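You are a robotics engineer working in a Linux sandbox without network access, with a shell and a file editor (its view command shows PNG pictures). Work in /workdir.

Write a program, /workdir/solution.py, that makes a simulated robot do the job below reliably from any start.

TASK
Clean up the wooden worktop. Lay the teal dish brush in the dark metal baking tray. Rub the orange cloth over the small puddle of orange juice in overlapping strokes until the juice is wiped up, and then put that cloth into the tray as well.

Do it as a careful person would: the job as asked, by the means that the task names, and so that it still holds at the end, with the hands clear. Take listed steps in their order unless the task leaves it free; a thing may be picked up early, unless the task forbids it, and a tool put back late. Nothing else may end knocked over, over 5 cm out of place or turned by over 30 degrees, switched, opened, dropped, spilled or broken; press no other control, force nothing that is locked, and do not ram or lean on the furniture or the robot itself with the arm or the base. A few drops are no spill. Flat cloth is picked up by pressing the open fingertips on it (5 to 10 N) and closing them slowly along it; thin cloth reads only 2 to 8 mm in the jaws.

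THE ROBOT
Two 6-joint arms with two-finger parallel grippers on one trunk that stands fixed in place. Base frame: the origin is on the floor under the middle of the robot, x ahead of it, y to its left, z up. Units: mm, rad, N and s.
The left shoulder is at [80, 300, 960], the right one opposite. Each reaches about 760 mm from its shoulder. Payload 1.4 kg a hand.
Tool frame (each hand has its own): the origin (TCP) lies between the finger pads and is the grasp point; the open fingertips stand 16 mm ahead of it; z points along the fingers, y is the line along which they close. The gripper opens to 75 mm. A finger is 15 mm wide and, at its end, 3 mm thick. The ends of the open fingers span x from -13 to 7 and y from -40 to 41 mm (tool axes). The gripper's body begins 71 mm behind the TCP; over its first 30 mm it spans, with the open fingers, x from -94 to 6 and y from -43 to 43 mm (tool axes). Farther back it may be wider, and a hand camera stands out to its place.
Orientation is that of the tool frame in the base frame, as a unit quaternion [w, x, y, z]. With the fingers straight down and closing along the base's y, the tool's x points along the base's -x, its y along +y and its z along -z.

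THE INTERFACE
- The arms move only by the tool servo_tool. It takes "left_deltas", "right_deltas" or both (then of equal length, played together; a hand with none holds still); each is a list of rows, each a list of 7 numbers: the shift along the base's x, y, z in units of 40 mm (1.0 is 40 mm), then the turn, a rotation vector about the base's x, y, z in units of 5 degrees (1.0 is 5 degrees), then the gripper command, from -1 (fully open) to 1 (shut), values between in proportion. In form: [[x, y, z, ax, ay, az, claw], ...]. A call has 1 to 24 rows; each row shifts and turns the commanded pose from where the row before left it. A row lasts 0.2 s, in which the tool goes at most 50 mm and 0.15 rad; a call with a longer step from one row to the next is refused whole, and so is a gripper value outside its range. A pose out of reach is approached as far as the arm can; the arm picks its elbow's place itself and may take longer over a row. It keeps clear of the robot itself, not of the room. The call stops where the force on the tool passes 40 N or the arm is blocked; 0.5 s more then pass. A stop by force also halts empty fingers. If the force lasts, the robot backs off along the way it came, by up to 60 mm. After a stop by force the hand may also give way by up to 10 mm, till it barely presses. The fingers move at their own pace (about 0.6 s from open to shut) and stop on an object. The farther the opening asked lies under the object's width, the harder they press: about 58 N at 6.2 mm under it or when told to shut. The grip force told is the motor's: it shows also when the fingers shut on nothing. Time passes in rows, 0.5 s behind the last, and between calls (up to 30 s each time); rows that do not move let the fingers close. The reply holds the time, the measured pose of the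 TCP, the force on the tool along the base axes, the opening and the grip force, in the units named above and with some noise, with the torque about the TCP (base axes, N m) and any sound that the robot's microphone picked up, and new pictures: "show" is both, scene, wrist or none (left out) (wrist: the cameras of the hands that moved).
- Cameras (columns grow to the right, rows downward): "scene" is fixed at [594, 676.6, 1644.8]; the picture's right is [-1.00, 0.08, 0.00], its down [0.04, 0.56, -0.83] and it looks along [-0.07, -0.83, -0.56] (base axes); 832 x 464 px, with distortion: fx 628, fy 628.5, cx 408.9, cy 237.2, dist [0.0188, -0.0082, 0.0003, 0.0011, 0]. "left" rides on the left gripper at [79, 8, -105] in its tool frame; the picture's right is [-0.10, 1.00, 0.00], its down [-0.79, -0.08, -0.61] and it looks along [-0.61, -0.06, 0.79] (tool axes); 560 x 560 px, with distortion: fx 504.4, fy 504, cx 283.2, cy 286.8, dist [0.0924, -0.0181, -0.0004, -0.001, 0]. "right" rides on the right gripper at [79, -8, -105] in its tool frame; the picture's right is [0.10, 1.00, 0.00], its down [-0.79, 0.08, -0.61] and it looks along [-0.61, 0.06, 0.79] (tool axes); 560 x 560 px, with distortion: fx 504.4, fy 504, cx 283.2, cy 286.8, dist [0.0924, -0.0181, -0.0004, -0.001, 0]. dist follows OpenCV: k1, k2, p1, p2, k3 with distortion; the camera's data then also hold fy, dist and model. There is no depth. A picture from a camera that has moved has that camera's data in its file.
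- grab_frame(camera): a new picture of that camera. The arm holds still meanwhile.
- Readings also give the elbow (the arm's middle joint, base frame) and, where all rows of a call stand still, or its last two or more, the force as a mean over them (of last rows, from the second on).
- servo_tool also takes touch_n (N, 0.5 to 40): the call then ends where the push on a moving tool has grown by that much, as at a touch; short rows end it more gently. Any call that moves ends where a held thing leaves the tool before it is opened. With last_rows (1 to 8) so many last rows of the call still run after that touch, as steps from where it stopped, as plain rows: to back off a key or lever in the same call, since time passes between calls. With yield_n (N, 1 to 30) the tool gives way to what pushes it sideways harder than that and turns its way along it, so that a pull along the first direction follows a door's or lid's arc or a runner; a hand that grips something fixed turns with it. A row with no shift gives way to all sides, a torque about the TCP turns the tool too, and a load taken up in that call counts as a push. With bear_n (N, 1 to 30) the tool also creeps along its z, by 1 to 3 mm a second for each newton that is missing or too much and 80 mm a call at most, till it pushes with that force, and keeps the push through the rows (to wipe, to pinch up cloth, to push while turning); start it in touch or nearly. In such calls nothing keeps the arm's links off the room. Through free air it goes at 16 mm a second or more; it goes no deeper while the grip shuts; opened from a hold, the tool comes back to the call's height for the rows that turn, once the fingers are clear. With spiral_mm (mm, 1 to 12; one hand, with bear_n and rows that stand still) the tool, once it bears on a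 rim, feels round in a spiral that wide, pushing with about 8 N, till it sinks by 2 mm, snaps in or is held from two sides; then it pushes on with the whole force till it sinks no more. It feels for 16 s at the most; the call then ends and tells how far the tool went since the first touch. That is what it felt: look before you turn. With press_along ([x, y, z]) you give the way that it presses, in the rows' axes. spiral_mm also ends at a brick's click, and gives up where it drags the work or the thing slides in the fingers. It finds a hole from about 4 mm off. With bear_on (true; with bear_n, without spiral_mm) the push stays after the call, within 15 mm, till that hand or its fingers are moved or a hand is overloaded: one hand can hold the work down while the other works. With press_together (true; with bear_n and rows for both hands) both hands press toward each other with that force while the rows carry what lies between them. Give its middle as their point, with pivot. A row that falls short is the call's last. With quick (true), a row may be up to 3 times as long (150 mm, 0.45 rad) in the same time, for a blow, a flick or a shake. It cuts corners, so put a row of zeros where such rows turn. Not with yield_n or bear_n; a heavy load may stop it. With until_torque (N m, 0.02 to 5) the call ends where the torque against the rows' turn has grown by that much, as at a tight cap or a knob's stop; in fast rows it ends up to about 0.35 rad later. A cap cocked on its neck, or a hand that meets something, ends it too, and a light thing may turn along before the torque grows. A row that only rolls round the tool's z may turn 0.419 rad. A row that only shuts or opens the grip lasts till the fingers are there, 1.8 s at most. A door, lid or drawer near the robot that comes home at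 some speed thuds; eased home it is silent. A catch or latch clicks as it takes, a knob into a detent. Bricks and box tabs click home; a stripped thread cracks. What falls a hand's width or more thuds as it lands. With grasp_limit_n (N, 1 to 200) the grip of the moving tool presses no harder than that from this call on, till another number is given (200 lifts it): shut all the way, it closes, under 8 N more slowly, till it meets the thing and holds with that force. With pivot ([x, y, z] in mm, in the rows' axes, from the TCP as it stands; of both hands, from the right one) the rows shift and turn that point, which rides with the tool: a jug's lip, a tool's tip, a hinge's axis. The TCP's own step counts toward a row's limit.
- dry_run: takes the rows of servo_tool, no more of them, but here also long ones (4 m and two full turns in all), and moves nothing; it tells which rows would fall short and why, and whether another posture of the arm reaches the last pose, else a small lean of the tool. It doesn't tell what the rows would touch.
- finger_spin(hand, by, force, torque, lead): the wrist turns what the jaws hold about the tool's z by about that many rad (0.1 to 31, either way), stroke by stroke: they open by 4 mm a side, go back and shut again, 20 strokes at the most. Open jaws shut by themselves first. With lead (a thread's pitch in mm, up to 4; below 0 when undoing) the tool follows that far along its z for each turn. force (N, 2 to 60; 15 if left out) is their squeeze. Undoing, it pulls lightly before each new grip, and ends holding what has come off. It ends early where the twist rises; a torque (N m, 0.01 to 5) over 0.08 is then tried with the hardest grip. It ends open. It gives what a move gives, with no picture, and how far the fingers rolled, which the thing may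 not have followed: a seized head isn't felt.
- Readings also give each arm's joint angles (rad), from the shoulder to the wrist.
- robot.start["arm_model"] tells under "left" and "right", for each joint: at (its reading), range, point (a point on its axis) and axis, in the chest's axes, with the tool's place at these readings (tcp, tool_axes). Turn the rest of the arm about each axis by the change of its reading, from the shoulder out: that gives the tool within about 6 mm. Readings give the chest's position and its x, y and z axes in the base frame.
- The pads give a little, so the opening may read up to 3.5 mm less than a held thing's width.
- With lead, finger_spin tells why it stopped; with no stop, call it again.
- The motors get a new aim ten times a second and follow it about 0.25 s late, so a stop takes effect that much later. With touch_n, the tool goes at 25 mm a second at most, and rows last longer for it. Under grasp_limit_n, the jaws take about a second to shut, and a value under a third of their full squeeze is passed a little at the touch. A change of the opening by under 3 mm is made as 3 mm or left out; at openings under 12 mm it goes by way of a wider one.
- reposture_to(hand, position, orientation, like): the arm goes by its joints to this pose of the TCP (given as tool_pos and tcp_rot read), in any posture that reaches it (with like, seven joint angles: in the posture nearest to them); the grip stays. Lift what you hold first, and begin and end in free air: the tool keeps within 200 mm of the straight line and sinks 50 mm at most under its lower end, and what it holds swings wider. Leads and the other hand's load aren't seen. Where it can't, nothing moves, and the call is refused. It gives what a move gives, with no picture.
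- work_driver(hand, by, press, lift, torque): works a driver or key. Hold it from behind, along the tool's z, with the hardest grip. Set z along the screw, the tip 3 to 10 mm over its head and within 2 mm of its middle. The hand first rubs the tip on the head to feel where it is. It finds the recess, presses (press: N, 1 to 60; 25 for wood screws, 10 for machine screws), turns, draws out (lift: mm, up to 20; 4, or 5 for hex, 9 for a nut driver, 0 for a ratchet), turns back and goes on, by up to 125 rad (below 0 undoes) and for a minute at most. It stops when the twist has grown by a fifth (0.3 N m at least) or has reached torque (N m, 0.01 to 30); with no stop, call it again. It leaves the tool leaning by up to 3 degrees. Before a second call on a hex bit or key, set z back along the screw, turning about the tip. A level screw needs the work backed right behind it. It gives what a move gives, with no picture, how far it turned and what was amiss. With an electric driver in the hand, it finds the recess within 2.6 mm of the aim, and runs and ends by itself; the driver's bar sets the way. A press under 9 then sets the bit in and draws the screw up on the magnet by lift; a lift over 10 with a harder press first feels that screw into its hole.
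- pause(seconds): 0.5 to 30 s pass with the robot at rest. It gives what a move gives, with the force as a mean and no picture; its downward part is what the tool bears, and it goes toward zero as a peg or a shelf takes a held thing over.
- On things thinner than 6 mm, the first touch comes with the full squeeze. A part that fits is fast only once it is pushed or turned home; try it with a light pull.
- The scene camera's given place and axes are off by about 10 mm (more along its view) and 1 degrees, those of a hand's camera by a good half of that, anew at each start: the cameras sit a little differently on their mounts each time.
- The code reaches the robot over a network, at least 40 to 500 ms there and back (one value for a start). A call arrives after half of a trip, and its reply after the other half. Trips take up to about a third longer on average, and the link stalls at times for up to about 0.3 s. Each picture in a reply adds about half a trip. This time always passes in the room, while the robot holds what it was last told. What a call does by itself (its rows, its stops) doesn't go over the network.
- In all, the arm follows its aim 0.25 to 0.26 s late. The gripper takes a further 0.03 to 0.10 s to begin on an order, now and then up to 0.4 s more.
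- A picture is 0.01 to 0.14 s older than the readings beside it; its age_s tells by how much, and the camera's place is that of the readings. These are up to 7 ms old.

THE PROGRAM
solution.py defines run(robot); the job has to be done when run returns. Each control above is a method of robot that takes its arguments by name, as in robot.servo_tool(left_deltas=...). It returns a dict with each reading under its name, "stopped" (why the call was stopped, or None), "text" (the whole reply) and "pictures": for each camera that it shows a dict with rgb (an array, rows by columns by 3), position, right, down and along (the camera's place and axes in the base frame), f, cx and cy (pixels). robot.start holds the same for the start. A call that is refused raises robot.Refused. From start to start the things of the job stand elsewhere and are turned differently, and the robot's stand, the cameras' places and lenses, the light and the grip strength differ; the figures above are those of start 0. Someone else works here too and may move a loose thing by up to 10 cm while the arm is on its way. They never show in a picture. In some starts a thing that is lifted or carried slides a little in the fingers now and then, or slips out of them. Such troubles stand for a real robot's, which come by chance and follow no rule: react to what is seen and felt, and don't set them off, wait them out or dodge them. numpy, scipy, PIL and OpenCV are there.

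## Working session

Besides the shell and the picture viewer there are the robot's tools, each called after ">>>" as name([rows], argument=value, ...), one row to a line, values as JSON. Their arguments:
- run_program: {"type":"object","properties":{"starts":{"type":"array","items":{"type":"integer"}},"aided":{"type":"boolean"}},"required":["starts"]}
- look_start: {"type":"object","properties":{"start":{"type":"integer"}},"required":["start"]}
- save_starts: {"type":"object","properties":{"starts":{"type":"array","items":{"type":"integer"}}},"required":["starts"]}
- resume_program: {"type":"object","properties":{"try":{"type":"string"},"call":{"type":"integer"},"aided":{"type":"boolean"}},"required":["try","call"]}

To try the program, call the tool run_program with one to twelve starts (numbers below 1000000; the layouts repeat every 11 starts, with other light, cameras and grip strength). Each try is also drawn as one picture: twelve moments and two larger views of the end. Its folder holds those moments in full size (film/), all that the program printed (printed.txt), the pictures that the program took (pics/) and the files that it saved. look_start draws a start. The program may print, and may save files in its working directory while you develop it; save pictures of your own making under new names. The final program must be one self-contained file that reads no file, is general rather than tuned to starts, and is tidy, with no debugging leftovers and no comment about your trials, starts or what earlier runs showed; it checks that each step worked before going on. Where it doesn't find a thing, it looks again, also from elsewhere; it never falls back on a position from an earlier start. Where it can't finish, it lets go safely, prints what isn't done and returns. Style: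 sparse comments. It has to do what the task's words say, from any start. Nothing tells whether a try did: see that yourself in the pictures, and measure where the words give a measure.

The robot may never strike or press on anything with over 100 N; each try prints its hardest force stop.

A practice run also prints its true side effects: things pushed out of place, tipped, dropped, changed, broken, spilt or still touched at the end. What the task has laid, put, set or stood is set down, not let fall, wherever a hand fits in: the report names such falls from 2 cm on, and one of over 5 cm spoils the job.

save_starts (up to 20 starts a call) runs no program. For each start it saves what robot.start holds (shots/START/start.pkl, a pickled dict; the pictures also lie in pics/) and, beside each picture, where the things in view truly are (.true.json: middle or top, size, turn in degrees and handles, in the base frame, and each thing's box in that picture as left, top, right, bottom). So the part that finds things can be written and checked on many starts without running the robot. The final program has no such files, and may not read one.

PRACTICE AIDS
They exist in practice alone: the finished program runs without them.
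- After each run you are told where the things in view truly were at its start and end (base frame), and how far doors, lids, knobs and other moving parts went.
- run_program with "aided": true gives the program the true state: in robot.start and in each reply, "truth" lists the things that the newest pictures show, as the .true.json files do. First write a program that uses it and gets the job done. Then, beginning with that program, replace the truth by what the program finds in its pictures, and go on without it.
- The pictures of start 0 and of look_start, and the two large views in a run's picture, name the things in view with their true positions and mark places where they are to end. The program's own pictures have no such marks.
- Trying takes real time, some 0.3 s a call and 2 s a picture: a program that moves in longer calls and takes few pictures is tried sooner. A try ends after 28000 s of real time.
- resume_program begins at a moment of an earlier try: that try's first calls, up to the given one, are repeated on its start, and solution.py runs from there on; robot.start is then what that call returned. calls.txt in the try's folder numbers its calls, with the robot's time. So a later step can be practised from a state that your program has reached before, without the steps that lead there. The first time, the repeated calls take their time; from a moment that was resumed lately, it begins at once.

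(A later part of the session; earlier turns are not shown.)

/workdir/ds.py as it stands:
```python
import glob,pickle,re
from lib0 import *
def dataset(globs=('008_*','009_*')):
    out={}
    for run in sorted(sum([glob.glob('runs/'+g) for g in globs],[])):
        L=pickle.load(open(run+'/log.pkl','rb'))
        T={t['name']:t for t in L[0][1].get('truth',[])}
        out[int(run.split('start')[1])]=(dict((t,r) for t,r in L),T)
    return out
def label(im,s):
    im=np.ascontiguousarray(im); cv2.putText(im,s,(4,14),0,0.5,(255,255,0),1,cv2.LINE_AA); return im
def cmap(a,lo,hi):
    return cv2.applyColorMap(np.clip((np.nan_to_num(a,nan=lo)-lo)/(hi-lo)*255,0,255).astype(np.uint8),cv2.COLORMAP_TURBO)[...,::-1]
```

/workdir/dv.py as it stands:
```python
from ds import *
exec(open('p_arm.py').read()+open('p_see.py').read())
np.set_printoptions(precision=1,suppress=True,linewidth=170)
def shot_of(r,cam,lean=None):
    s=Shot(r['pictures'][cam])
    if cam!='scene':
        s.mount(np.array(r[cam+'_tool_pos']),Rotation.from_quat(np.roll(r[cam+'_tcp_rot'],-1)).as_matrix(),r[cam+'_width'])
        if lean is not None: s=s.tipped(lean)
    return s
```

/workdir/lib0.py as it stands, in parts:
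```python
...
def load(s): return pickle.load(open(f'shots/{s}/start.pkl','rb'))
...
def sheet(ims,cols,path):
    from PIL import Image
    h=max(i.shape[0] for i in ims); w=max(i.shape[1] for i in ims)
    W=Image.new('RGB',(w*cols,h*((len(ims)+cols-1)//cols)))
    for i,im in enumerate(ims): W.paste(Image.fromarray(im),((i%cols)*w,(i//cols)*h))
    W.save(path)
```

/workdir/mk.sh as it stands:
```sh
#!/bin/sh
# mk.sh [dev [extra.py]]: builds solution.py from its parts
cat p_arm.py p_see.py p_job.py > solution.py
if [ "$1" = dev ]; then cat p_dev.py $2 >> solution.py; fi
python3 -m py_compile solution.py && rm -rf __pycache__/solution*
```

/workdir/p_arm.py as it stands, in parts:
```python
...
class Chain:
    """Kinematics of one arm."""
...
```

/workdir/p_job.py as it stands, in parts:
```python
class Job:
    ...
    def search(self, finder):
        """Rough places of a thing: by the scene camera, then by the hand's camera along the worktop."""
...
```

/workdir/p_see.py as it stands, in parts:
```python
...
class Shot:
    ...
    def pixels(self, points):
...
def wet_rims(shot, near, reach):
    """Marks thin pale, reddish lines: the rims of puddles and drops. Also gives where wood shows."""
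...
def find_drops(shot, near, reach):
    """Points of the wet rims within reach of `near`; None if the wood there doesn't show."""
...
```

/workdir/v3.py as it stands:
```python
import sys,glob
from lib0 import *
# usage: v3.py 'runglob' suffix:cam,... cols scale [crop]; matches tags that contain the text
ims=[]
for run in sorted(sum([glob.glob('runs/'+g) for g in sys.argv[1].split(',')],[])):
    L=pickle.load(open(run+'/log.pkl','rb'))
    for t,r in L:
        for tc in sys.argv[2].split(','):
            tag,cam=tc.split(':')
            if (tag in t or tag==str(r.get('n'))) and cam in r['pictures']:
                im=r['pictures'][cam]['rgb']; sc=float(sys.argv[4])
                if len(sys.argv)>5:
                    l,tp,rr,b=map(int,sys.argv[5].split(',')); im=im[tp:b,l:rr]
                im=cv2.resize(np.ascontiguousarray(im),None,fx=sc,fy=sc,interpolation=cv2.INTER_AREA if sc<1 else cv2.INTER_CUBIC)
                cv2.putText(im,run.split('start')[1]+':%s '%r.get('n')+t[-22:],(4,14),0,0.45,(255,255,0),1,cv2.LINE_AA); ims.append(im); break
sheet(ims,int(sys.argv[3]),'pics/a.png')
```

```bash
cd /workdir && cat > t32.py <<'E'
from dv import *
L=pickle.load(open('runs/011_start7/log.pkl','rb'))
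ims=[]
for n in (40,69,85,97):
    r=[r for t,r in L if r.get('n')==n][0]; r2=[r for t,r in L if r.get('n')==69][0]
    s=shot_of(r,'left'); near=r2['puddle']+r2['skew']
    for reach in (55,58,60,62,65):
        d=find_drops(s,near,reach); print(n,reach,None if d is None else (len(d), (d.mean(0)-near) if len(d) else 0, np.ptp(d,axis=0) if len(d) else 0))
    plan,rims,warm=wet_rims(s,near,120)
    u,v=s.pixels(np.dstack([plan.xy,np.full(plan.xy.shape[:2],921.)]))
    im=cv2.remap(r['pictures']['left']['rgb'],u,v,cv2.INTER_LINEAR); im2=im.copy(); im2[rims]=(255,0,0); im2[~warm]//=2
    ims+=[cv2.resize(np.ascontiguousarray(x[::-1,::-1]),None,fx=1.6,fy=1.6) for x in (im,im2)]
sheet(ims,4,'pics/a.png')
E
python3 t32.py | grep -v '(0, 0, 0)'; ./mk.sh dev
```

```text
40 55 (593, array([ 6.4, -8.3]), array([61.2, 67.5]))
40 58 (594, array([ 6.5, -8.1]), array([61.2, 68.8]))
40 60 (593, array([ 6.4, -8.3]), array([61.2, 67.5]))
40 62 (643, array([ 6.5, -2.5]), array([61.2, 95. ]))
40 65 (646, array([ 6.2, -3. ]), array([61.2, 96.2]))
69 55 (440, array([ -7.3, -19.9]), array([55. , 38.8]))
69 58 (424, array([ -7.2, -19.7]), array([55. , 37.5]))
69 60 (440, array([ -7.3, -19.9]), array([55. , 38.8]))
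69 62 (430, array([ -7.3, -19.8]), array([53.8, 37.5]))
69 65 (443, array([ -7.2, -19.9]), array([55. , 38.8]))
85 55 (44, array([ 33.8, -20.6]), array([12.5,  6.2]))
85 58 (46, array([ 33.8, -20.6]), array([12.5,  6.2]))
85 60 (46, array([ 33.5, -20.6]), array([12.5,  6.2]))
85 65 (46, array([ 33.5, -20.6]), array([12.5,  6.2]))
```

View /workdir/pics/a.png

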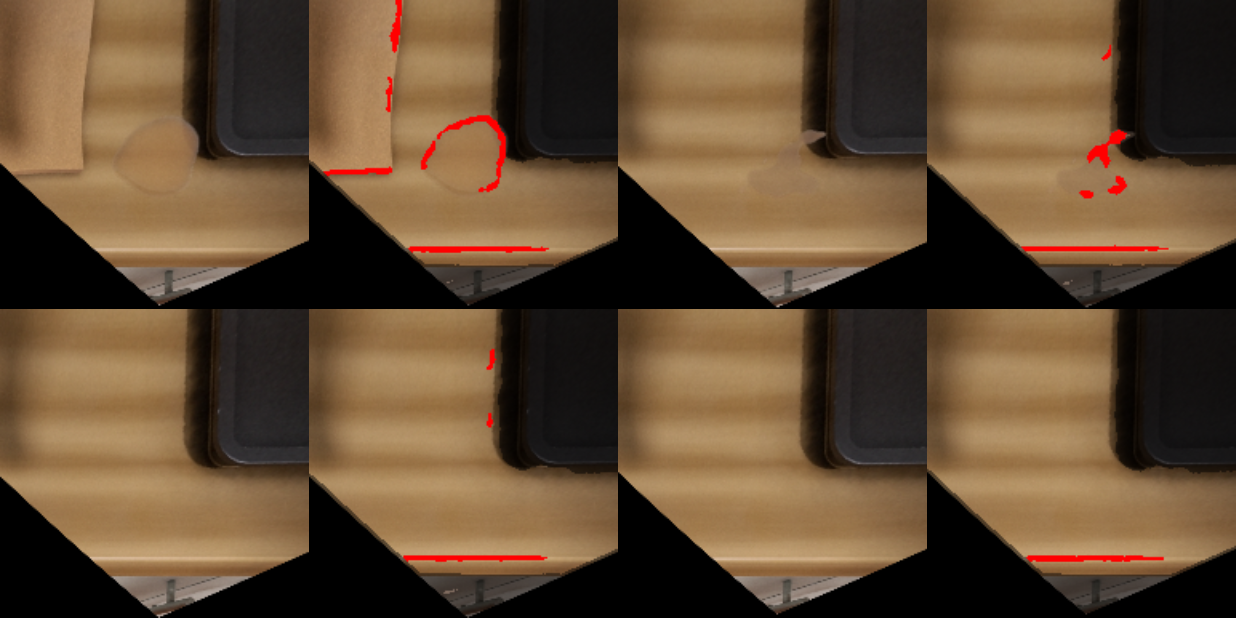

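>>> run_program(starts=[0,2,3,5,6,7])

```text
start 0: the program ran to its end; ended at 167 s after 109 calls; force stops 0; side effects: none; picture: runs/012_start0/film.png
truly, at the start (base frame, mm): dish brush middle [598.0, -449.0, 930.0], turned 4.0 degrees; baking tray middle [685.0, -262.0, 930.0], turned -180.0 degrees; orange face cloth middle [628.0, 22.0, 923.0], its own corners [[727.0, -82.0, 923.0], [733.0, 116.0, 923.0], [534.0, 122.0, 923.0], [528.0, -75.0, 923.0]], 100% lying open; blue flannel middle [628.0, -648.0, 923.0], its own corners [[759.0, -765.0, 924.0], [747.0, -526.0, 923.0], [505.0, -536.0, 923.0], [517.0, -775.0, 925.0]], 100% lying open
truly, at the end (base frame, mm): dish brush middle [688.0, -322.0, 934.0], turned -2.0 degrees; baking tray middle [685.0, -262.0, 930.0], turned -180.0 degrees; orange face cloth middle [680.0, -262.0, 939.0], its own corners [[714.0, -356.0, 927.0], [741.0, -184.0, 934.0], [728.0, -278.0, 931.0], [566.0, -263.0, 927.0]], 46% lying open; blue flannel middle [628.0, -648.0, 923.0], its own corners [[759.0, -765.0, 924.0], [747.0, -526.0, 923.0], [505.0, -536.0, 923.0], [517.0, -775.0, 925.0]], 100% lying open
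truly, parts that move: lantern crank turns from 0 (shut) to 360 (open) degrees: -0 at the start, -0 to -0 on the way, -0 at the end; bottom counters drawer slides from 0 (shut) to 95 (open) mm: 0 at the start, 0 to 0 on the way, 0 at the end; red peg jaw turns from 0 (shut) to 15 (open) degrees: -0 at the start, -0 to -0 on the way, -0 at the end; middle counters drawer slides from 0 (shut) to 95 (open) mm: 0 at the start, 0 to 0 on the way, 0 at the end; second yellow peg jaw turns from 0 (shut) to 15 (open) degrees: -0 at the start, -0 to -0 on the way, -0 at the end; bottom pads drawer slides from 0 (shut) to 95 (open) mm: 0 at the start, 0 to 0 on the way, 0 at the end; second green peg jaw turns from 0 (shut) to 15 (open) degrees: -0 at the start, -0 to -0 on the way, -0 at the end; top counters drawer slides from 0 (shut) to 95 (open) mm: 0 at the start, 0 to 0 on the way, 0 at the end
stow_brush: stopped in row 1 (right hand): the held thing left the tool; the commanded pose is now the measured one
Done.

start 2: the program ran to its end; ended at 89 s after 81 calls; force stops 0; side effects: none; picture: runs/012_start2/film.png
truly, at the start (base frame, mm): dish brush middle [614.0, -416.0, 930.0], turned 170.0 degrees; baking tray middle [685.0, -262.0, 930.0], turned -180.0 degrees; orange face cloth middle [628.0, 22.0, 923.0], its own corners [[727.0, -82.0, 923.0], [733.0, 116.0, 923.0], [534.0, 122.0, 923.0], [528.0, -75.0, 923.0]], 100% lying open; blue flannel middle [628.0, -648.0, 923.0], its own corners [[759.0, -765.0, 924.0], [747.0, -526.0, 923.0], [505.0, -536.0, 923.0], [517.0, -775.0, 925.0]], 100% lying open
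truly, at the end (base frame, mm): dish brush middle [614.0, -416.0, 930.0], turned 170.0 degrees; baking tray middle [685.0, -262.0, 930.0], turned -180.0 degrees; orange face cloth middle [628.0, 22.0, 923.0], its own corners [[727.0, -82.0, 923.0], [733.0, 116.0, 923.0], [534.0, 122.0, 923.0], [528.0, -75.0, 923.0]], 100% lying open; blue flannel middle [628.0, -648.0, 923.0], its own corners [[759.0, -765.0, 924.0], [747.0, -526.0, 923.0], [505.0, -536.0, 923.0], [517.0, -775.0, 925.0]], 100% lying open
truly, parts that move: lantern crank turns from 0 (shut) to 360 (open) degrees: -0 at the start, -0 to -0 on the way, -0 at the end
stow_brush: the brush is gone
stow_brush: the brush is gone
stow_brush: the brush is gone
stow_brush: the brush is gone
stow_brush: the brush is gone
stow_brush: the brush is gone
stow_brush: the brush is gone
Stopping: stow_brush failed 7 times
Not done: the brush is not in the tray; the juice is not wiped up; the cloth is not in the tray

start 3: the program ran to its end; ended at 211 s after 112 calls; force stops 0; side effects: none; picture: runs/012_start3/film.png
truly, at the start (base frame, mm): dish brush middle [546.0, -343.0, 930.0], turned 159.0 degrees; baking tray middle [635.0, -162.0, 930.0], turned -180.0 degrees; orange face cloth middle [578.0, 122.0, 923.0], its own corners [[677.0, 18.0, 923.0], [683.0, 216.0, 923.0], [484.0, 222.0, 923.0], [478.0, 25.0, 923.0]], 100% lying open; blue flannel middle [578.0, -548.0, 923.0], its own corners [[709.0, -665.0, 924.0], [697.0, -426.0, 923.0], [455.0, -436.0, 923.0], [467.0, -675.0, 925.0]], 100% lying open; right laundry cupboard door middle [459.0, -449.0, 511.0], turned to 0.0 degrees (shut 0.0, open 100.0)
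truly, at the end (base frame, mm): dish brush middle [633.0, -213.0, 934.0], turned -180.0 degrees; baking tray middle [635.0, -162.0, 930.0], turned 180.0 degrees; orange face cloth middle [626.0, -149.0, 937.0], its own corners [[656.0, -158.0, 928.0], [703.0, -153.0, 927.0], [612.0, -125.0, 929.0], [519.0, -184.0, 928.0]], 55% lying open; blue flannel middle [578.0, -548.0, 923.0], its own corners [[709.0, -665.0, 924.0], [697.0, -426.0, 923.0], [455.0, -436.0, 923.0], [467.0, -675.0, 925.0]], 100% lying open
truly, parts that move: right laundry cupboard door turns from 0 (shut) to 100 (open) degrees: 0 at the start, 0 to 0 on the way, 0 at the end; lantern crank turns from 0 (shut) to 360 (open) degrees: -0 at the start, -0 to -0 on the way, -0 at the end; red peg jaw turns from 0 (shut) to 15 (open) degrees: -0 at the start, -0 to -0 on the way, -0 at the end; bottom counters drawer slides from 0 (shut) to 95 (open) mm: 0 at the start, 0 to 0 on the way, 0 at the end; second yellow peg jaw turns from 0 (shut) to 15 (open) degrees: -0 at the start, -0 to -0 on the way, -0 at the end; second green peg jaw turns from 0 (shut) to 15 (open) degrees: -0 at the start, -0 to -0 on the way, -0 at the end; middle counters drawer slides from 0 (shut) to 95 (open) mm: 0 at the start, 0 to 0 on the way, 0 at the end; yellow peg jaw turns from 0 (shut) to 15 (open) degrees: -0 at the start, -0 to -0 on the way, -0 at the end
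Done.

start 5: the program ran to its end; ended at 337 s after 176 calls; force stops 1, the hardest at 40 N; side effects: none; picture: runs/012_start5/film.png
truly, at the start (base frame, mm): dish brush middle [548.0, -376.0, 930.0], turned -170.0 degrees; baking tray middle [635.0, -212.0, 930.0], turned -180.0 degrees; orange face cloth middle [578.0, 72.0, 923.0], its own corners [[677.0, -32.0, 923.0], [683.0, 166.0, 923.0], [484.0, 172.0, 923.0], [478.0, -25.0, 923.0]], 100% lying open; blue flannel middle [578.0, -598.0, 923.0], its own corners [[709.0, -715.0, 924.0], [697.0, -476.0, 923.0], [455.0, -486.0, 923.0], [467.0, -725.0, 925.0]], 100% lying open; right laundry cupboard door middle [459.0, -499.0, 511.0], turned to 0.0 degrees (shut 0.0, open 100.0)
truly, at the end (base frame, mm): dish brush middle [627.0, -264.0, 934.0], turned 180.0 degrees; baking tray middle [635.0, -212.0, 930.0], turned -180.0 degrees; orange face cloth middle [552.0, -208.0, 942.0], its own corners [[527.0, -209.0, 929.0], [624.0, -238.0, 930.0], [561.0, -214.0, 927.0], [496.0, -275.0, 960.0]], 32% lying open; blue flannel middle [578.0, -598.0, 923.0], its own corners [[709.0, -715.0, 924.0], [697.0, -476.0, 923.0], [455.0, -486.0, 923.0], [467.0, -725.0, 925.0]], 100% lying open
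truly, parts that move: right laundry cupboard door turns from 0 (shut) to 100 (open) degrees: 0 at the start, 0 to 0 on the way, 0 at the end; lantern crank turns from 0 (shut) to 360 (open) degrees: -0 at the start, -0 to -0 on the way, -0 at the end; lantern button slides from 0 (shut) to 2 (open) mm: -0 at the start, -0 to -0 on the way, -0 at the end; second yellow peg jaw turns from 0 (shut) to 15 (open) degrees: -0 at the start, -0 to -0 on the way, -0 at the end; bottom counters drawer slides from 0 (shut) to 95 (open) mm: 0 at the start, 0 to 0 on the way, 0 at the end; second green peg jaw turns from 0 (shut) to 15 (open) degrees: -0 at the start, -0 to -0 on the way, -0 at the end; middle counters drawer slides from 0 (shut) to 95 (open) mm: 0 at the start, 0 to 0 on the way, 0 at the end; second blue peg jaw turns from 0 (shut) to 15 (open) degrees: -0 at the start, -0 to -0 on the way, -0 at the end
wipe_and_stow_cloth: stopped in row 1 (right hand): the force on the tool passed its limit at 40 N (the readings are from after the stop); the commanded pose is now the measured one
Not done: the juice is not wiped up

start 6: the program ran to its end; ended at 180 s after 93 calls; force stops 0; side effects: none; picture: runs/012_start6/film.png
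truly, at the start (base frame, mm): dish brush middle [593.0, -343.0, 930.0], turned 164.0 degrees; baking tray middle [635.0, -162.0, 930.0], turned -180.0 degrees; orange face cloth middle [578.0, 122.0, 923.0], its own corners [[677.0, 18.0, 923.0], [683.0, 216.0, 923.0], [484.0, 222.0, 923.0], [478.0, 25.0, 923.0]], 100% lying open; blue flannel middle [578.0, -548.0, 923.0], its own corners [[709.0, -665.0, 924.0], [697.0, -426.0, 923.0], [455.0, -436.0, 923.0], [467.0, -675.0, 925.0]], 100% lying open; right laundry cupboard door middle [459.0, -449.0, 511.0], turned to 0.0 degrees (shut 0.0, open 100.0)
truly, at the end (base frame, mm): dish brush middle [623.0, -208.0, 934.0], turned 179.0 degrees; baking tray middle [635.0, -162.0, 930.0], turned 180.0 degrees; orange face cloth middle [619.0, -139.0, 937.0], its own corners [[682.0, -138.0, 935.0], [667.0, -122.0, 930.0], [632.0, -118.0, 930.0], [523.0, -189.0, 927.0]], 45% lying open; blue flannel middle [578.0, -548.0, 923.0], its own corners [[709.0, -665.0, 924.0], [697.0, -426.0, 923.0], [455.0, -436.0, 923.0], [467.0, -675.0, 925.0]], 100% lying open
truly, parts that move: right laundry cupboard door turns from 0 (shut) to 100 (open) degrees: 0 at the start, 0 to 0 on the way, 0 at the end; lantern crank turns from 0 (shut) to 360 (open) degrees: -0 at the start, -0 to -0 on the way, -0 at the end; bottom counters drawer slides from 0 (shut) to 95 (open) mm: 0 at the start, 0 to 0 on the way, 0 at the end; middle counters drawer slides from 0 (shut) to 95 (open) mm: 0 at the start, 0 to 0 on the way, 0 at the end; second green peg jaw turns from 0 (shut) to 15 (open) degrees: -0 at the start, -0 to -0 on the way, -0 at the end; bottom pads drawer slides from 0 (shut) to 95 (open) mm: 0 at the start,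 0 to 0 on the way, 0 at the end; second blue peg jaw turns from 0 (shut) to 15 (open) degrees: -0 at the start, -0 to -0 on the way, -0 at the end; middle pads drawer slides from 0 (shut) to 95 (open) mm: 0 at the start, 0 to 0 on the way, 0 at the end
Done.

start 7: the program ran to its end; ended at 256 s after 129 calls; force stops 0; side effects: none; picture: runs/012_start7/film.png
truly, at the start (base frame, mm): dish brush middle [560.0, -368.0, 930.0], turned -180.0 degrees; baking tray middle [635.0, -162.0, 930.0], turned -180.0 degrees; orange face cloth middle [578.0, 122.0, 923.0], its own corners [[677.0, 18.0, 923.0], [683.0, 216.0, 923.0], [484.0, 222.0, 923.0], [478.0, 25.0, 923.0]], 100% lying open; blue flannel middle [578.0, -548.0, 923.0], its own corners [[709.0, -665.0, 924.0], [697.0, -426.0, 923.0], [455.0, -436.0, 923.0], [467.0, -675.0, 925.0]], 100% lying open; green rechargeable cell middle [630.0, -800.0, 944.0], turned 90.0 degrees; right laundry cupboard door middle [459.0, -449.0, 511.0], turned to 0.0 degrees (shut 0.0, open 100.0)
truly, at the end (base frame, mm): dish brush middle [626.0, -219.0, 934.0], turned -180.0 degrees; baking tray middle [635.0, -162.0, 930.0], turned 180.0 degrees; orange face cloth middle [628.0, -168.0, 941.0], its own corners [[666.0, -167.0, 929.0], [685.0, -146.0, 927.0], [608.0, -75.0, 927.0], [506.0, -167.0, 933.0]], 49% lying open; blue flannel middle [578.0, -548.0, 923.0], its own corners [[709.0, -665.0, 924.0], [697.0, -426.0, 923.0], [455.0, -436.0, 923.0], [467.0, -675.0, 925.0]], 100% lying open
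truly, parts that move: right laundry cupboard door turns from 0 (shut) to 100 (open) degrees: 0 at the start, 0 to 0 on the way, 0 at the end; lantern crank turns from 0 (shut) to 360 (open) degrees: -0 at the start, -0 to -0 on the way, -0 at the end; lantern button slides from 0 (shut) to 2 (open) mm: -0 at the start, -0 to -0 on the way, -0 at the end; bottom counters drawer slides from 0 (shut) to 95 (open) mm: 0 at the start, 0 to 0 on the way, 0 at the end; second green peg jaw turns from 0 (shut) to 15 (open) degrees: -0 at the start, -0 to -0 on the way, -0 at the end; middle counters drawer slides from 0 (shut) to 95 (open) mm: 0 at the start, 0 to 0 on the way, 0 at the end; bottom pads drawer slides from 0 (shut) to 95 (open) mm: 0 at the start, 0 to 0 on the way, 0 at the end; second blue peg jaw turns from 0 (shut) to 15 (open) degrees: -0 at the start, -0 to -0 on the way, -0 at the end
Not done: the juice is not wiped up
```

```bash
cd /workdir && cat > n.sh <<'E'
#!/bin/sh
# n.sh run from to
sed 's/wipe_and_stow_cloth/W/; s/stow_brush/B/; s/approach_/ap_/; s/ tray (array.*//; s/\. / /g; s/\.\]/]/g; s/  */ /g' runs/$1/notes.txt | awk -v a=$2 -v b=$3 '$1>=a && $1<=b' | cut -c1-170
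E
chmod +x n.sh; ./n.sh 012_start0 9 50; echo; ./n.sh 012_start2 4 22; python3 v3.py '012_start2' 5:right,8:right,10:right,11:right,12:right,13:right,14:right,15:right 4 0.6
```

```text
9 12.4 r B [ 511.6 -461.6 991.7] lag [-3 2 -2] tilt 40 F [-7 3 -3] w 56.1 0.1 
10 13.7 r B/settle [ 557.7 -457.4 975.7] lag [-1 2 1] tilt 40 F [-6 2 -2] w 56.1 0.1 
11 13.7 PIC right B
12 15.1 r B/touch_down [ 551.8 -456.6 966.4] lag [ 1 -1 4] tilt 38 F [0 1 0] w 56.1 0.0 
13 16.1 r B/touch_down [ 551.6 -456.4 959.3] lag [-1 -1 6] tilt 38 F [ 1 -1 3] w 56.1 0.0 
14 17.1 r B/touch_down [ 553.8 -456.9 952.8] lag [-1 -1 7] tilt 38 F [-0 -0 3] w 56.1 0.0 
15 18.0 r B/touch_down [ 555.4 -457.4 946.1] lag [-1 -1 7] tilt 38 F [ 0 -1 3] w 56.1 0.0 
16 18.8 r B/touch_down [ 557.8 -456.8 940.7] lag [-0 -1 8] tilt 38 F [ 1 -1 3] w 56.1 0.0 
17 19.5 r B/touch_down [ 558 -456.9 940.2] lag [-1 -1 13] tilt 38 F [-1 0 5] w 55.8 0.0 
18 20.5 r B/touch_down [ 557.8 -457 939.9] lag [ 6 -2 23] tilt 38 F [ 3 -1 7] w 55.8 0.0 
19 21.5 r B [ 564.3 -458.1 944.4] lag [-3 0 2] tilt 40 F [-7 3 -2] w 56.1 0.1 
20 23.1 r B/grip [ 565.6 -458.4 945.2] lag [-2 0 2] tilt 40 F [-2 0 1] w 15.2 57.9 
21 24.4 r B/settle [ 556.5 -456.8 968 ] lag [ -3 0 -14] tilt 38 F [-5 2 -5] w 15.2 58.1 
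22 25.6 r B/settle [ 561.2 -458.6 993.4] lag [-0 -1 -2] tilt 40 F [1 0 0] w 0.0 44.3 stopped in row 1 (right hand): the held thing left the tool; the commanded pose is no
23 27.6 r let_go/release [ 521.3 -462.6 1059.9] lag [ 1 -1 -8] tilt 39 F [ 2 -0 -1] w 0.0 44.5 
24 29.0 r let_go/release/grip [ 520.8 -462.8 1060.7] lag [ 1 -1 -8] tilt 39 F [ 3 -0 -0] w 75.0 0.0 
25 29.0 PIC scene B/ap_brush/search
26 31.3 r B/ap_brush/swing_to [ 460.8 -462.8 1006.3] lag [ 2 1 -3] tilt 39 F [ 7 -2 3] w 75.0 0.1 
27 31.3 PIC right B/ap_brush
28 32.6 r B [ 498.7 -456.8 992.6] lag [-6 4 -1] tilt 40 F [-8 3 -3] w 56.1 0.1 
29 34.0 r B/settle [ 545.6 -456.3 976.2] lag [-4 1 1] tilt 40 F [-10 5 -4] w 56.1 0.0 
30 34.8 r B/settle [ 551.5 -458.3 976.2] lag [-2 0 2] tilt 41 F [-5 2 -2] w 56.1 0.1 
31 34.8 PIC right B
32 36.1 r B/touch_down [ 543.5 -456.5 968.2] lag [ 2 -3 5] tilt 38 F [ 4 -3 3] w 56.1 0.2 
33 37.1 r B/touch_down [ 542.1 -454.1 962.2] lag [-1 -1 7] tilt 38 F [-4 1 0] w 56.1 0.1 
34 37.9 r B/touch_down [ 544.5 -454.9 956.6] lag [-0 -0 8] tilt 38 F [-2 -1 2] w 56.1 0.1 
35 38.6 r B/touch_down [ 546.8 -455.7 950.6] lag [-0 -1 7] tilt 38 F [ 5 -3 3] w 56.1 0.0 
36 39.4 r B/touch_down [ 548.1 -456 943.9] lag [ 0 -1 7] tilt 38 F [-0 -0 1] w 56.1 0.1 
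37 40.2 r B/touch_down [ 548.4 -456.3 940.1] lag [-0 -2 10] tilt 38 F [ 0 -1 5] w 55.8 0.1 
38 41.0 r B/touch_down [ 548.4 -456.3 940 ] lag [-0 -2 13] tilt 38 F [ 1 -1 5] w 55.8 0.0 
39 41.9 r B/touch_down [ 548.4 -456.3 939.4] lag [ 7 -4 22] tilt 38 F [ 1 -1 9] w 55.8 0.1 
40 42.9 r B [ 554.1 -457.5 943.1] lag [-4 -1 1] tilt 40 F [ 0 -0 1] w 56.1 0.0 
41 44.3 r B/grip [ 556.9 -457.7 944.2] lag [-1 -1 2] tilt 40 F [-1 0 1] w 15.5 57.8 
42 45.7 r B/settle [ 546.1 -454.8 966.5] lag [ -3 1 -15] tilt 38 F [-4 2 -5] w 15.2 57.8 
43 46.5 r B/settle [ 550.9 -457.5 993.2] lag [-2 -1 -3] tilt 40 F [-4 2 -2] w 15.2 58.2 
44 49.4 r B/settle [ 651.9 -321.7 982.7] lag [-2 -1 1] tilt 40 F [-7 -0 -2] w 15.2 58.1 
45 50.7 r B/touch_down [ 643.4 -322.3 962.6] lag [-3 -1 -4] tilt 36 F [11 -0 4] w 15.2 57.8 
46 51.9 r B/touch_down [ 651.2 -322 950.3] lag [ 3 -2 4] tilt 38 F [10 -1 4] w 15.2 58.0 
47 52.9 r B/touch_down [ 656.7 -321.6 947.4] lag [ 8 -2 13] tilt 40 F [ 0 -1 3] w 15.2 57.8 
48 54.1 r B/touch_down [ 656.2 -321.6 947 ] lag [14 -2 27] tilt 40 F [11 -1 7] w 15.2 58.6 
49 55.0 r B [ 655.9 -321.4 948.3] lag [-2 -2 1] tilt 40 F [12 -2 4] w 15.2 58.1 
50 57.0 r B/release/grip [ 655.8 -321.9 947.9] lag [-2 -2 1] tilt 40 F [-0 1 1] w 38.1 0.0 

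4 7.9 r locate_tray/view [ 476 -270.1 1082.2] lag [-2 -0 4] tilt 22 F [-10 -2 -6] w 75.0 0.3 
5 7.9 PIC right locate_tray/view tray None lean [0 0] pud None None
6 7.9 PIC scene B/ap_brush/search
7 11.6 r B/ap_brush/swing_to [ 489.9 -400 1002.8] lag [ 1 1 -4] tilt 42 F [1 0 1] w 75.0 0.0 
8 11.6 PIC right B/ap_brush
9 12.9 r B [ 526.6 -402 989.7] lag [-4 0 -2] tilt 41 F [-8 2 -3] w 45.9 0.0 
10 14.3 r B/settle [ 573.1 -411.2 974.9] lag [-4 -1 -0] tilt 42 F [-10 1 -3] w 45.9 0.0 
11 14.3 PIC right B
12 16.6 r let_go/release [ 532.6 -403.5 1046 ] lag [ 2 0 -2] tilt 42 F [ 8 -1 2] w 45.9 0.0 
13 17.7 r let_go/release/grip [ 532 -403.4 1045.2] lag [ 2 0 -3] tilt 42 F [ 3 -1 1] w 75.0 0.1 
14 17.7 PIC scene B/ap_brush/search
15 19.2 r B/ap_brush/swing_to [ 576.3 -414.7 1002.7] lag [-6 1 -2] tilt 43 F [-8 2 -2] w 75.0 0.0 
16 19.2 PIC right B/ap_brush
17 21.6 r B/ap_brush/swing_to [ 460.3 -389.1 1005.8] lag [ 2 1 -1] tilt 42 F [ 7 -0 3] w 75.0 0.1 
18 21.6 PIC right B/ap_brush
19 23.1 r B [ 522.9 -403.2 989.7] lag [-6 -2 -2] tilt 41 F [-8 1 -3] w 45.9 0.1 
20 24.5 r B/settle [ 570.5 -410.2 974.6] lag [-4 -0 -0] tilt 42 F [-7 0 -2] w 45.9 0.0 
21 25.3 r B/settle [ 576.9 -410.8 977.1] lag [-2 -1 2] tilt 42 F [-6 1 -2] w 45.9 0.0 
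22 25.3 PIC right B
```

View /workdir/pics/a.png

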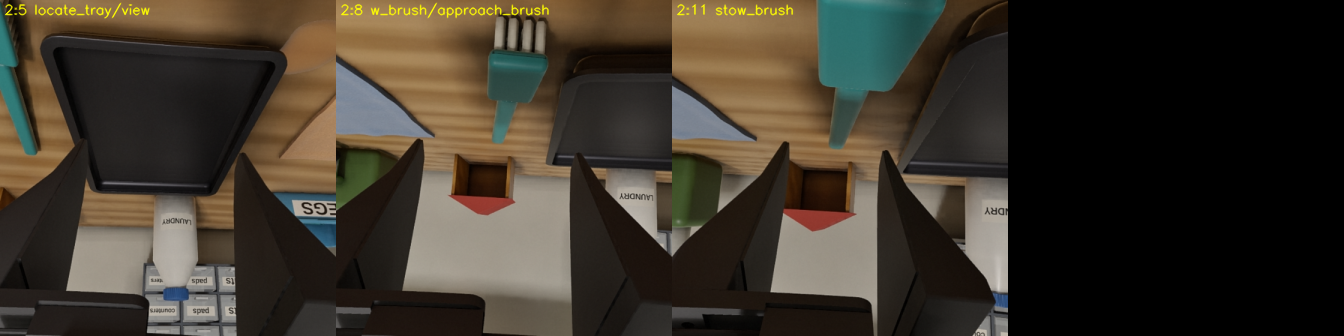

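```bash
cd /workdir && ./n.sh 012_start5 50 150 | grep -v 'swing_to\|hang' | sed 's#W/##' | cut -c1-110; python3 v3.py '012_start5,012_start7' locate_puddle/view:left,check_juice:left 5 0.7 80,0,460,300
```

```text
51 66.9 PIC right pinch_cloth/ap_cloth
52 68.3 r pinch_cloth [506.2 16.8 998.8] lag [ 1 -1 5] tilt 37 F [-10 -7 -5] w 75.1 0.0 
53 69.6 r pinch_cloth/settle [537 38.5 984.4] lag [3 0 9] tilt 38 F [-11 -7 -4] w 75.1 0.1 
54 70.5 r pinch_cloth/settle [533.2 36.3 956.1] lag [ 2 -2 -10] tilt 35 F [11 8 4] w 75.1 0.0 
55 72.0 r pinch_cloth/touch_down [532.9 35.8 953.9] lag [ 5 2 12] tilt 35 F [7 6 5] w 75.1 0.0 
56 73.2 r pinch_cloth/touch_down [531.8 36.3 953.1] lag [ 9 6 24] tilt 35 F [7 4 7] w 75.1 0.1 
57 74.1 r pinch_cloth [531.4 35.9 952 ] lag [11 7 27] tilt 35 F [-5 -4 3] w 75.1 0.2 
58 82.5 r pinch_cloth/grip [530.7 35.8 952.3] lag [10 7 28] tilt 35 F [-5 -4 2] w 5.9 10.8 
59 84.2 r pinch_cloth [534 37.8 975 ] lag [-0 -1 -5] tilt 36 F [9 7 2] w 5.9 10.4 
60 87.1 r lift_cloth/carry [ 533 38.1 1173.6] lag [-1 0 -1] tilt 64 F [-6 -5 -5] w 5.9 9.6 
61 90.5 r rub/carry [551.8 -13 979.3] lag [-0 2 4] tilt 34 F [-2 -1 -1] w 5.5 9.1 
62 91.7 r rub/touch_down [546.9 -14.8 968.2] lag [1 4 2] tilt 31 F [7 4 2] w 5.5 9.4 
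63 92.8 r rub/touch_down [548.5 -16.1 957.8] lag [1 3 3] tilt 31 F [9 6 4] w 5.5 9.6 
64 93.8 r rub/touch_down [549.5 -16 957.3] lag [-0 3 13] tilt 31 F [-7 -4 -1] w 5.5 9.0 
65 94.9 r rub/touch_down [551.7 -14.6 959.6] lag [ 7 7 25] tilt 32 F [-9 -4 -0] w 5.9 9.1 
66 98.8 r rub/carry [558.8 -9.9 979.3] lag [ 5 9 30] tilt 35 F [-9 -4 1] w 5.5 9.2 
67 103.0 r rub/carry [554.5 -25.2 967.7] lag [ 1 6 18] tilt 34 F [-7 -3 -0] w 5.5 9.1 
68 107.3 r rub/carry [550.5 -42.6 957.5] lag [-4 0 8] tilt 32 F [-11 -5 -3] w 5.5 9.6 
69 111.6 r rub/carry [553.1 -53.2 956.6] lag [-1 1 7] tilt 31 F [-12 -6 -4] w 5.5 9.7 
70 115.9 r rub/carry [554.2 -64.9 957.3] lag [-1 2 7] tilt 32 F [-10 -4 -3] w 5.5 9.8 
71 120.2 r rub/carry [555.5 -75.5 957.5] lag [0 3 7] tilt 32 F [-13 -6 -5] w 5.5 8.4 
72 124.6 r rub/carry [556.4 -82.3 956.5] lag [1 2 6] tilt 32 F [-11 -3 -3] w 5.5 9.2 
73 127.8 r lift_cloth/carry [ 557.9 -82.5 1177.7] lag [ 2 -0 3] tilt 62 F [-7 -3 -7] w 5.5 8.9 
75 133.4 l check_juice/view [ 434.8 -6.2 1064.3] lag [2 0 4] tilt 29 F [-6 6 -5] w 75.1 0.0 
76 133.4 PIC left check_juice/view
78 142.7 r rub/carry [561.1 -44.6 987.9] lag [ 3 6 13] tilt 33 F [0 1 0] w 5.5 9.3 
79 143.5 r rub/touch_down [555.2 -49.5 979.1] lag [4 4 4] tilt 31 F [2 1 2] w 5.5 8.4 
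80 144.6 r rub/touch_down [553.1 -52.4 959.2] lag [ 0 1 -7] tilt 28 F [9 5 3] w 5.5 8.4 
81 145.9 r rub/touch_down [558 -48.9 961.2] lag [ 3 3 14] tilt 29 F [-10 -5 -2] w 5.5 8.1 
82 147.0 r rub/touch_down [559.1 -49.5 964.3] lag [ 9 5 24] tilt 30 F [-9 -5 0] w 5.5 8.1 
83 151.1 r rub/carry [565.1 -45.3 978.8] lag [ 6 8 24] tilt 33 F [-9 -4 0] w 5.5 8.7 
84 155.5 r rub/carry [562.7 -57.2 974.9] lag [ 3 5 20] tilt 32 F [-12 -4 -0] w 5.5 8.0 
85 159.9 r rub/carry [564.7 -68.9 970.9] lag [ 5 3 16] tilt 32 F [-5 -2 -0] w 5.5 8.1 
86 164.2 r rub/carry [562.9 -78.2 966.2] lag [ 3 3 11] tilt 31 F [-12 -4 -4] w 5.5 8.1 
87 167.3 r lift_cloth/carry [ 564.8 -77.4 1181.7] lag [2 1 7] tilt 62 F [-10 -4 -9] w 5.5 8.0 
89 173.2 l check_juice/view [ 431.5 -4.6 1064 ] lag [-1 2 4] tilt 29 F [-7 8 -7] w 75.1 0.1 
90 173.2 PIC left check_juice/view
92 182.5 r rub/carry [564.3 -42.3 997.8] lag [ 9 8 23] tilt 35 F [-7 -2 -1] w 5.5 8.3 
93 183.6 r rub/touch_down [550.5 -50.4 981 ] lag [ 1 3 -4] tilt 30 F [9 4 2] w 5.5 8.6 
94 184.9 r rub/touch_down [554.2 -50.1 980.4] lag [ 3 3 12] tilt 31 F [-10 -5 -4] w 5.5 8.3 
95 185.7 r rub/touch_down [550.6 -50.9 964 ] lag [4 5 5] tilt 28 F [9 5 2] w 5.5 8.5 stopped in row 1 (right h
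96 186.8 r let_go/touch_down [552.4 -50.7 969.3] lag [ 7 3 17] tilt 29 F [7 3 3] w 5.5 8.3 
97 187.9 r let_go/touch_down [549.3 -52.4 970.2] lag [ 8 3 21] tilt 29 F [3 1 1] w 5.5 8.7 
98 189.3 r let_go/release/grip [548.9 -53.1 966.7] lag [ 8 3 18] tilt 28 F [5 1 3] w 29.6 0.0 
99 191.6 r let_go/release [ 527.5 -64.7 1054 ] lag [3 1 4] tilt 34 F [-4 -2 -4] w 29.6 0.0 
100 193.1 r let_go/release/grip [ 526.5 -64.6 1051.5] lag [2 1 1] tilt 34 F [6 4 2] w 74.7 0.0 
101 194.8 r pinch_cloth/ap_cloth/view [ 431.6 -108.2 1082.6] lag [ 9 4 11] tilt 23 F [6 4 4] w 74.7 0.0 
102 194.8 PIC right pinch_cloth/ap_cloth/view
104 196.4 PIC right pinch_cloth/ap_cloth
105 198.4 r pinch_cloth/ap_cloth/view [ 491.7 -39.5 1097.9] lag [33 20 33] tilt 37 F [-6 -3 -5] w 74.7 0.2 
106 198.4 PIC right pinch_cloth/ap_cloth/view
107 198.4 PIC scene pinch_cloth/ap_cloth/search
108 200.6 r pinch_cloth/ap_cloth/view [ 384 -50.1 1082.2] lag [13 8 9] tilt 22 F [7 6 5] w 74.7 0.1 
109 200.6 PIC right pinch_cloth/ap_cloth/view
111 202.1 PIC right pinch_cloth/ap_cloth
112 204.4 r pinch_cloth/ap_cloth/view [ 489.4 -79.3 1072.2] lag [ 2 3 11] tilt 30 F [-9 -5 -6] w 74.7 0.0 
113 204.4 PIC right pinch_cloth/ap_cloth/view
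115 206.6 PIC right pinch_cloth/ap_cloth
116 208.2 r pinch_cloth [ 528 -44.6 1007.6] lag [ 1 -1 12] tilt 34 F [-7 -4 -3] w 74.7 0.1 
117 209.4 r pinch_cloth/settle [559.7 -29.2 994.4] lag [ 5 -1 19] tilt 36 F [-11 -5 -5] w 74.7 0.0 
118 210.3 r pinch_cloth/settle [551.7 -31.6 963.2] lag [ 3 -4 3] tilt 32 F [14 7 4] w 74.7 0.0 
119 211.4 r pinch_cloth/touch_down [554.9 -31.9 969.7] lag [ 7 0 19] tilt 32 F [-9 -5 -3] w 74.7 0.1 
120 212.5 r pinch_cloth/touch_down [551.9 -32.1 970.6] lag [ 8 2 23] tilt 32 F [-11 -5 -3] w 74.7 0.1 
121 213.4 r pinch_cloth [548.9 -33.8 962.6] lag [ 7 1 17] tilt 30 F [8 4 5] w 74.7 0.0 
122 216.3 r pinch_cloth/grip [547.2 -32.8 964.7] lag [ 5 2 19] tilt 30 F [5 3 4] w 11.5 56.0 
123 218.0 r pinch_cloth [555.5 -29 995.7] lag [ 1 -0 3] tilt 35 F [-3 -3 -3] w 11.5 55.8 
124 220.8 r lift_cloth/carry [ 554.5 -30.6 1188.1] lag [-1 -2 13] tilt 64 F [3 2 2] w 11.1 55.6 
125 224.3 r rub/carry [557.2 -48.4 993.9] lag [ 2 2 19] tilt 34 F [-10 -6 -3] w 11.1 56.3 
126 225.4 r rub/touch_down [551.7 -50.8 996.6] lag [ 3 3 16] tilt 33 F [-9 -5 -4] w 11.1 56.4 
127 226.5 r rub/touch_down [545.2 -54.1 983.9] lag [1 2 9] tilt 30 F [-9 -5 -5] w 11.1 56.0 
128 227.6 r rub/touch_down [553.1 -48.7 979.2] lag [2 3 8] tilt 31 F [10 5 3] w 11.1 55.6 
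129 228.4 r rub/touch_down [554.7 -50 971.6] lag [3 2 5] tilt 30 F [7 5 4] w 11.1 56.2 
130 229.6 r rub/touch_down [555 -50.5 975.6] lag [ 2 2 16] tilt 31 F [-11 -4 -4] w 11.1 56.1 
131 230.7 r rub/touch_down [553.7 -51.8 965.6] lag [ 6 3 12] tilt 29 F [10 6 4] w 11.1 56.1 
132 231.6 r rub/touch_down [555.5 -50.5 969.8] lag [ 2 1 17] tilt 30 F [-8 -4 -3] w 11.1 55.7 
133 232.7 r rub/touch_down [554 -50.5 963.8] lag [ 5 3 15] tilt 30 F [9 4 6] w 11.1 55.6 
134 233.6 r rub/touch_down [554.9 -49.2 969.6] lag [ 1 2 18] tilt 31 F [-4 -4 -2] w 11.1 56.4 
135 234.5 r rub/touch_down [554.9 -50.5 963.9] lag [ 6 3 16] tilt 30 F [6 3 5] w 11.1 55.3 
136 235.4 r rub/touch_down [555.9 -49.4 966.7] lag [ 2 2 15] tilt 30 F [5 2 2] w 11.1 55.9 
137 236.4 r rub/touch_down [554.9 -49.2 965.3] lag [ 5 4 20] tilt 30 F [-11 -6 -4] w 11.1 55.8 
138 240.8 r rub/carry [561.1 -46.5 989.6] lag [ 4 7 34] tilt 34 F [2 2 5] w 11.1 55.7 
139 245.1 r rub/carry [559.8 -58.8 984.8] lag [ 2 4 29] tilt 32 F [-12 -5 -2] w 11.1 55.4 
140 249.4 r rub/carry [561.8 -66.3 985.4] lag [ 4 5 29] tilt 32 F [-11 -4 -2] w 11.1 55.4 
141 253.8 r rub/carry [562.3 -76.7 983 ] lag [ 4 4 26] tilt 32 F [-12 -5 -3] w 11.1 56.0 
142 256.7 r lift_cloth/carry [ 563.5 -76.4 1182.4] lag [1 0 7] tilt 63 F [ 0 -2 -2] w 11.1 55.1 
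144 262.4 l check_juice/view [ 429.2 -4.3 1063.2] lag [-4 2 3] tilt 29 F [-9 6 -7] w 75.1 0.1 
145 262.4 PIC left check_juice/view
147 271.7 r rub/carry [561.2 -52.5 986.4] lag [ 4 -2 11] tilt 33 F [2 1 0] w 10.7 54.3 
148 272.6 r rub/touch_down [556.2 -54.6 987.1] lag [ 4 -1 13] tilt 32 F [-6 -2 -2] w 10.7 53.9 
149 273.6 r rub/touch_down [551.9 -56.2 975.2] lag [ 5 -1 10] tilt 30 F [6 3 2] w 10.7 53.6 
150 274.8 r rub/touch_down [557.2 -53.7 975.5] lag [ 3 -3 13] tilt 31 F [-11 -6 -5] w 10.7 53.9 
```

View /workdir/pics/a.png

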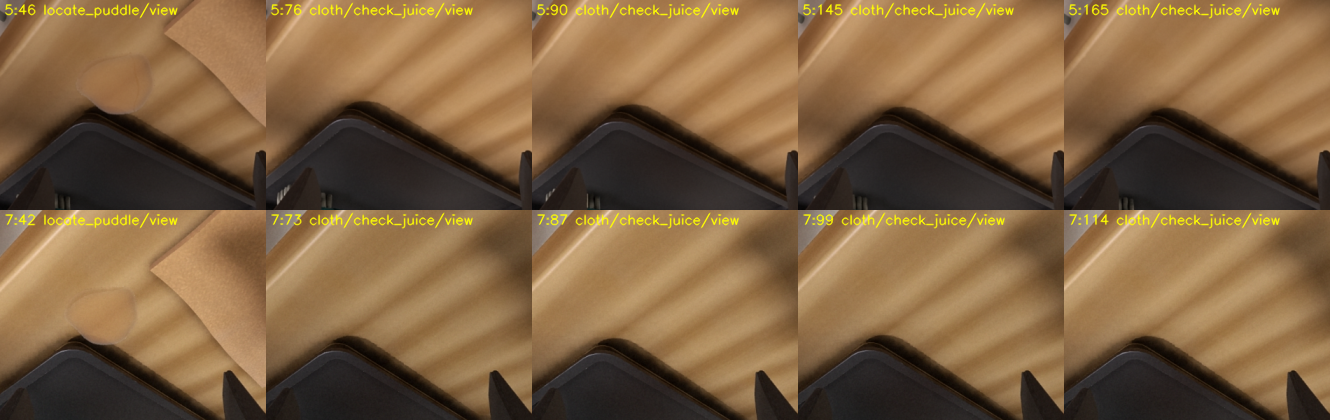

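```bash
cd /workdir && cat > t33.py <<'E'
from dv import *
import re
np.set_printoptions(precision=2)
for run in ('012_start5','012_start7','012_start3','012_start6'):
    L=pickle.load(open('runs/%s/log.pkl'%run,'rb'))
    ch=Chain(L[0][1],'right')
    notes={int(l.split()[0]):l for l in open('runs/%s/notes.txt'%run)}
    for t,r in L[1:]:
        if 'right' in r['pictures']:
            l=notes[r['n']-1]; lag=np.array(re.search(r'lag \[(.*?)\]',l).group(1).split(),float)
            if np.abs(lag).max()>7 or run=='012_start5': print(run[4:],r['n'],t[-20:],np.array(r['right_joint angles']),lag)
E
python3 t33.py; sed -n 105p runs/012_start5/calls.txt | cut -c1-600; sed -n 95p runs/012_start5/calls.txt | cut -c1-600
```

```text
start5 5 locate_tray/view [0.13 0.36 0.   0.96 1.48 1.51 0.15] [-2.  0.  4.]
start5 8 brush/approach_brush [-0.2   0.45  0.    1.16  0.96  1.38 -0.33] [ 1. -0. 10.]
start5 10 brush/approach_brush [-0.28  0.29  0.    1.36  1.04  1.38 -0.46] [ 4.  1. -0.]
start5 14 stow_brush [-0.22  0.51  0.    1.24  0.94  1.4  -0.4 ] [-4.  1.  1.]
start5 38 ush/locate_tray/view [0.15 0.37 0.   0.95 1.47 1.54 0.13] [ 4. -2.  1.]
start5 41 locate_puddle/view [0.41 0.68 0.   0.62 1.42 1.59 0.01] [10.  5.  5.]
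start5 43 locate_puddle/view [0.51 0.77 0.   0.54 1.4  1.6  0.  ] [16. 10.  7.]
start5 49 /approach_cloth/view [0.62 0.65 0.   0.59 1.43 1.59 0.  ] [5. 5. 5.]
start5 51 cloth/approach_cloth [ 0.62  0.57  0.    1.07  0.89  1.57 -0.  ] [ 2. -1. -7.]
start5 102 /approach_cloth/view [0.49 0.5  0.   0.77 1.46 1.6  0.  ] [ 9.  4. 11.]
start5 104 cloth/approach_cloth [ 0.49  0.58  0.    0.89  1.18  1.57 -0.  ] [ 4. -1. 16.]
start5 106 /approach_cloth/view [0.55 0.75 0.   0.37 1.37 1.6  0.  ] [33. 20. 33.]
start5 109 /approach_cloth/view [0.67 0.47 0.   0.82 1.46 1.6  0.01] [13.  8.  9.]
start5 111 cloth/approach_cloth [0.63 0.52 0.   0.98 1.15 1.57 0.  ] [ 1.  2. 20.]
start5 113 /approach_cloth/view [ 0.48  0.7   0.    0.52  1.39  1.6  -0.01] [ 2.  3. 11.]
start5 115 cloth/approach_cloth [ 0.45  0.55  0.    1.03  0.95  1.57 -0.  ] [ 4.  2. 10.]
start5 175 oth/locate_tray/view [0.16 0.38 0.   0.91 1.45 1.54 0.14] [18.  3. 10.]
start7 39 locate_puddle/view [0.6  0.78 0.   0.55 1.37 1.6  0.01] [8. 6. 4.]
105 198.4 s servo_tool
95 185.7 s servo_tool
```

```bash
cd /workdir && cat > t34.py <<'E'
from dv import *
L=pickle.load(open('runs/012_start5/log.pkl','rb'))
for t,r in L[1:]:
    if r['n'] in (43,106): print(r['text'][:900],'\n')
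print(L[0][1]['arm_model']['right']['range'])
E
python3 t34.py; python3 v3.py '012_start5' 102:right,104:right,106:right,107:scene,109:right,111:right,113:right,115:right,175:right 5 0.46; ls runs/012_start5/film
```

```text
clock: 51.4
left_tool_pos: [282.4, 301.7, 1039.4]
left_tcp_rot: [0.173, -0.002, 0.985, 0.0]
left_contact_force: [0.6, 0.1, -0.5]
left_ft_torque: [-0.03, -0.05, 0.0]
left_width: 75.1
left_grip_force: 0.0
left_joint angles: [-0.009, -0.311, 0.0, 1.845, 1.26, 1.567, -0.005]
left_elbow: [-1.0, 298.9, 1211.1]
right_tool_pos: [486.5, -67.2, 1033.5]
right_tcp_rot: [0.21, -0.241, 0.947, 0.042]
right_contact_force: [5.6, 2.9, 2.9]
right_ft_torque: [0.26, -0.37, -0.03]
right_width: 75.1
right_grip_force: 0.0
right_joint angles: [0.508, 0.771, 0.0, 0.539, 1.4, 1.597, 0.002]
right_elbow: [237.9, -201.0, 1149.0]
right joints allow a turn about the tool's z of: [2.094, -2.094]
chest position: [-0.1, 0.1, 959.8]
chest axes: [[1.0, 0.0, 0.0], [0.0, 1.0, 0.0], [0.0, 0.0, 1.0]] 

clock: 198.4
left_tool_pos: [279.6, 301.0, 1040.3]
left_tcp_rot: [0.171, 0.0, 0.985, 0.001]
left_contact_force: [-0.5, 0.1, -0.6]
left_ft_torque: [-0.02, -0.02, -0.02]
left_width: 75.1
left_grip_force: 0.0
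left_joint angles: [-0.003, -0.316, 0.0, 1.845, 1.271, 1.573, -0.003]
left_elbow: [-1.9, 300.0, 1211.0]
right_tool_pos: [491.7, -39.5, 1097.9]
right_tcp_rot: [0.312, -0.254, 0.912, 0.075]
right_contact_force: [-5.6, -3.3, -5.3]
right_ft_torque: [0.65, -1.05, 0.03]
right_width: 74.7
right_grip_force: 0.2
right_joint angles: [0.552, 0.747, 0.0, 0.368, 1.374, 1.597, 0.0]
right_elbow: [230.0, -196.0, 1154.1]
right joints allow a turn about the tool's z of: [2.094, -2.094]
chest position: [-0.1, 0.1, 959.8]
chest axes: [[1.0, 0.0, 0.0], [0.0, 1.0, 0.0], [0.0, 0.0, 1.0]]
stops so far: 1, the hardest at 40 N 

[[-2.58309, 3.01942], [-1.53589, 2.05949], [0.0, 0.0], [0.03491, 3.05433], [-1.53589, 1.53589], [0.03491, 3.10669], [-2.05949, 2.05949]]
00_0s.png
01_15s.png
02_38s.png
03_54s.png
04_74s.png
05_107s.png
06_133s.png
07_169s.png
08_199s.png
09_233s.png
10_290s.png
11_337s.png
```

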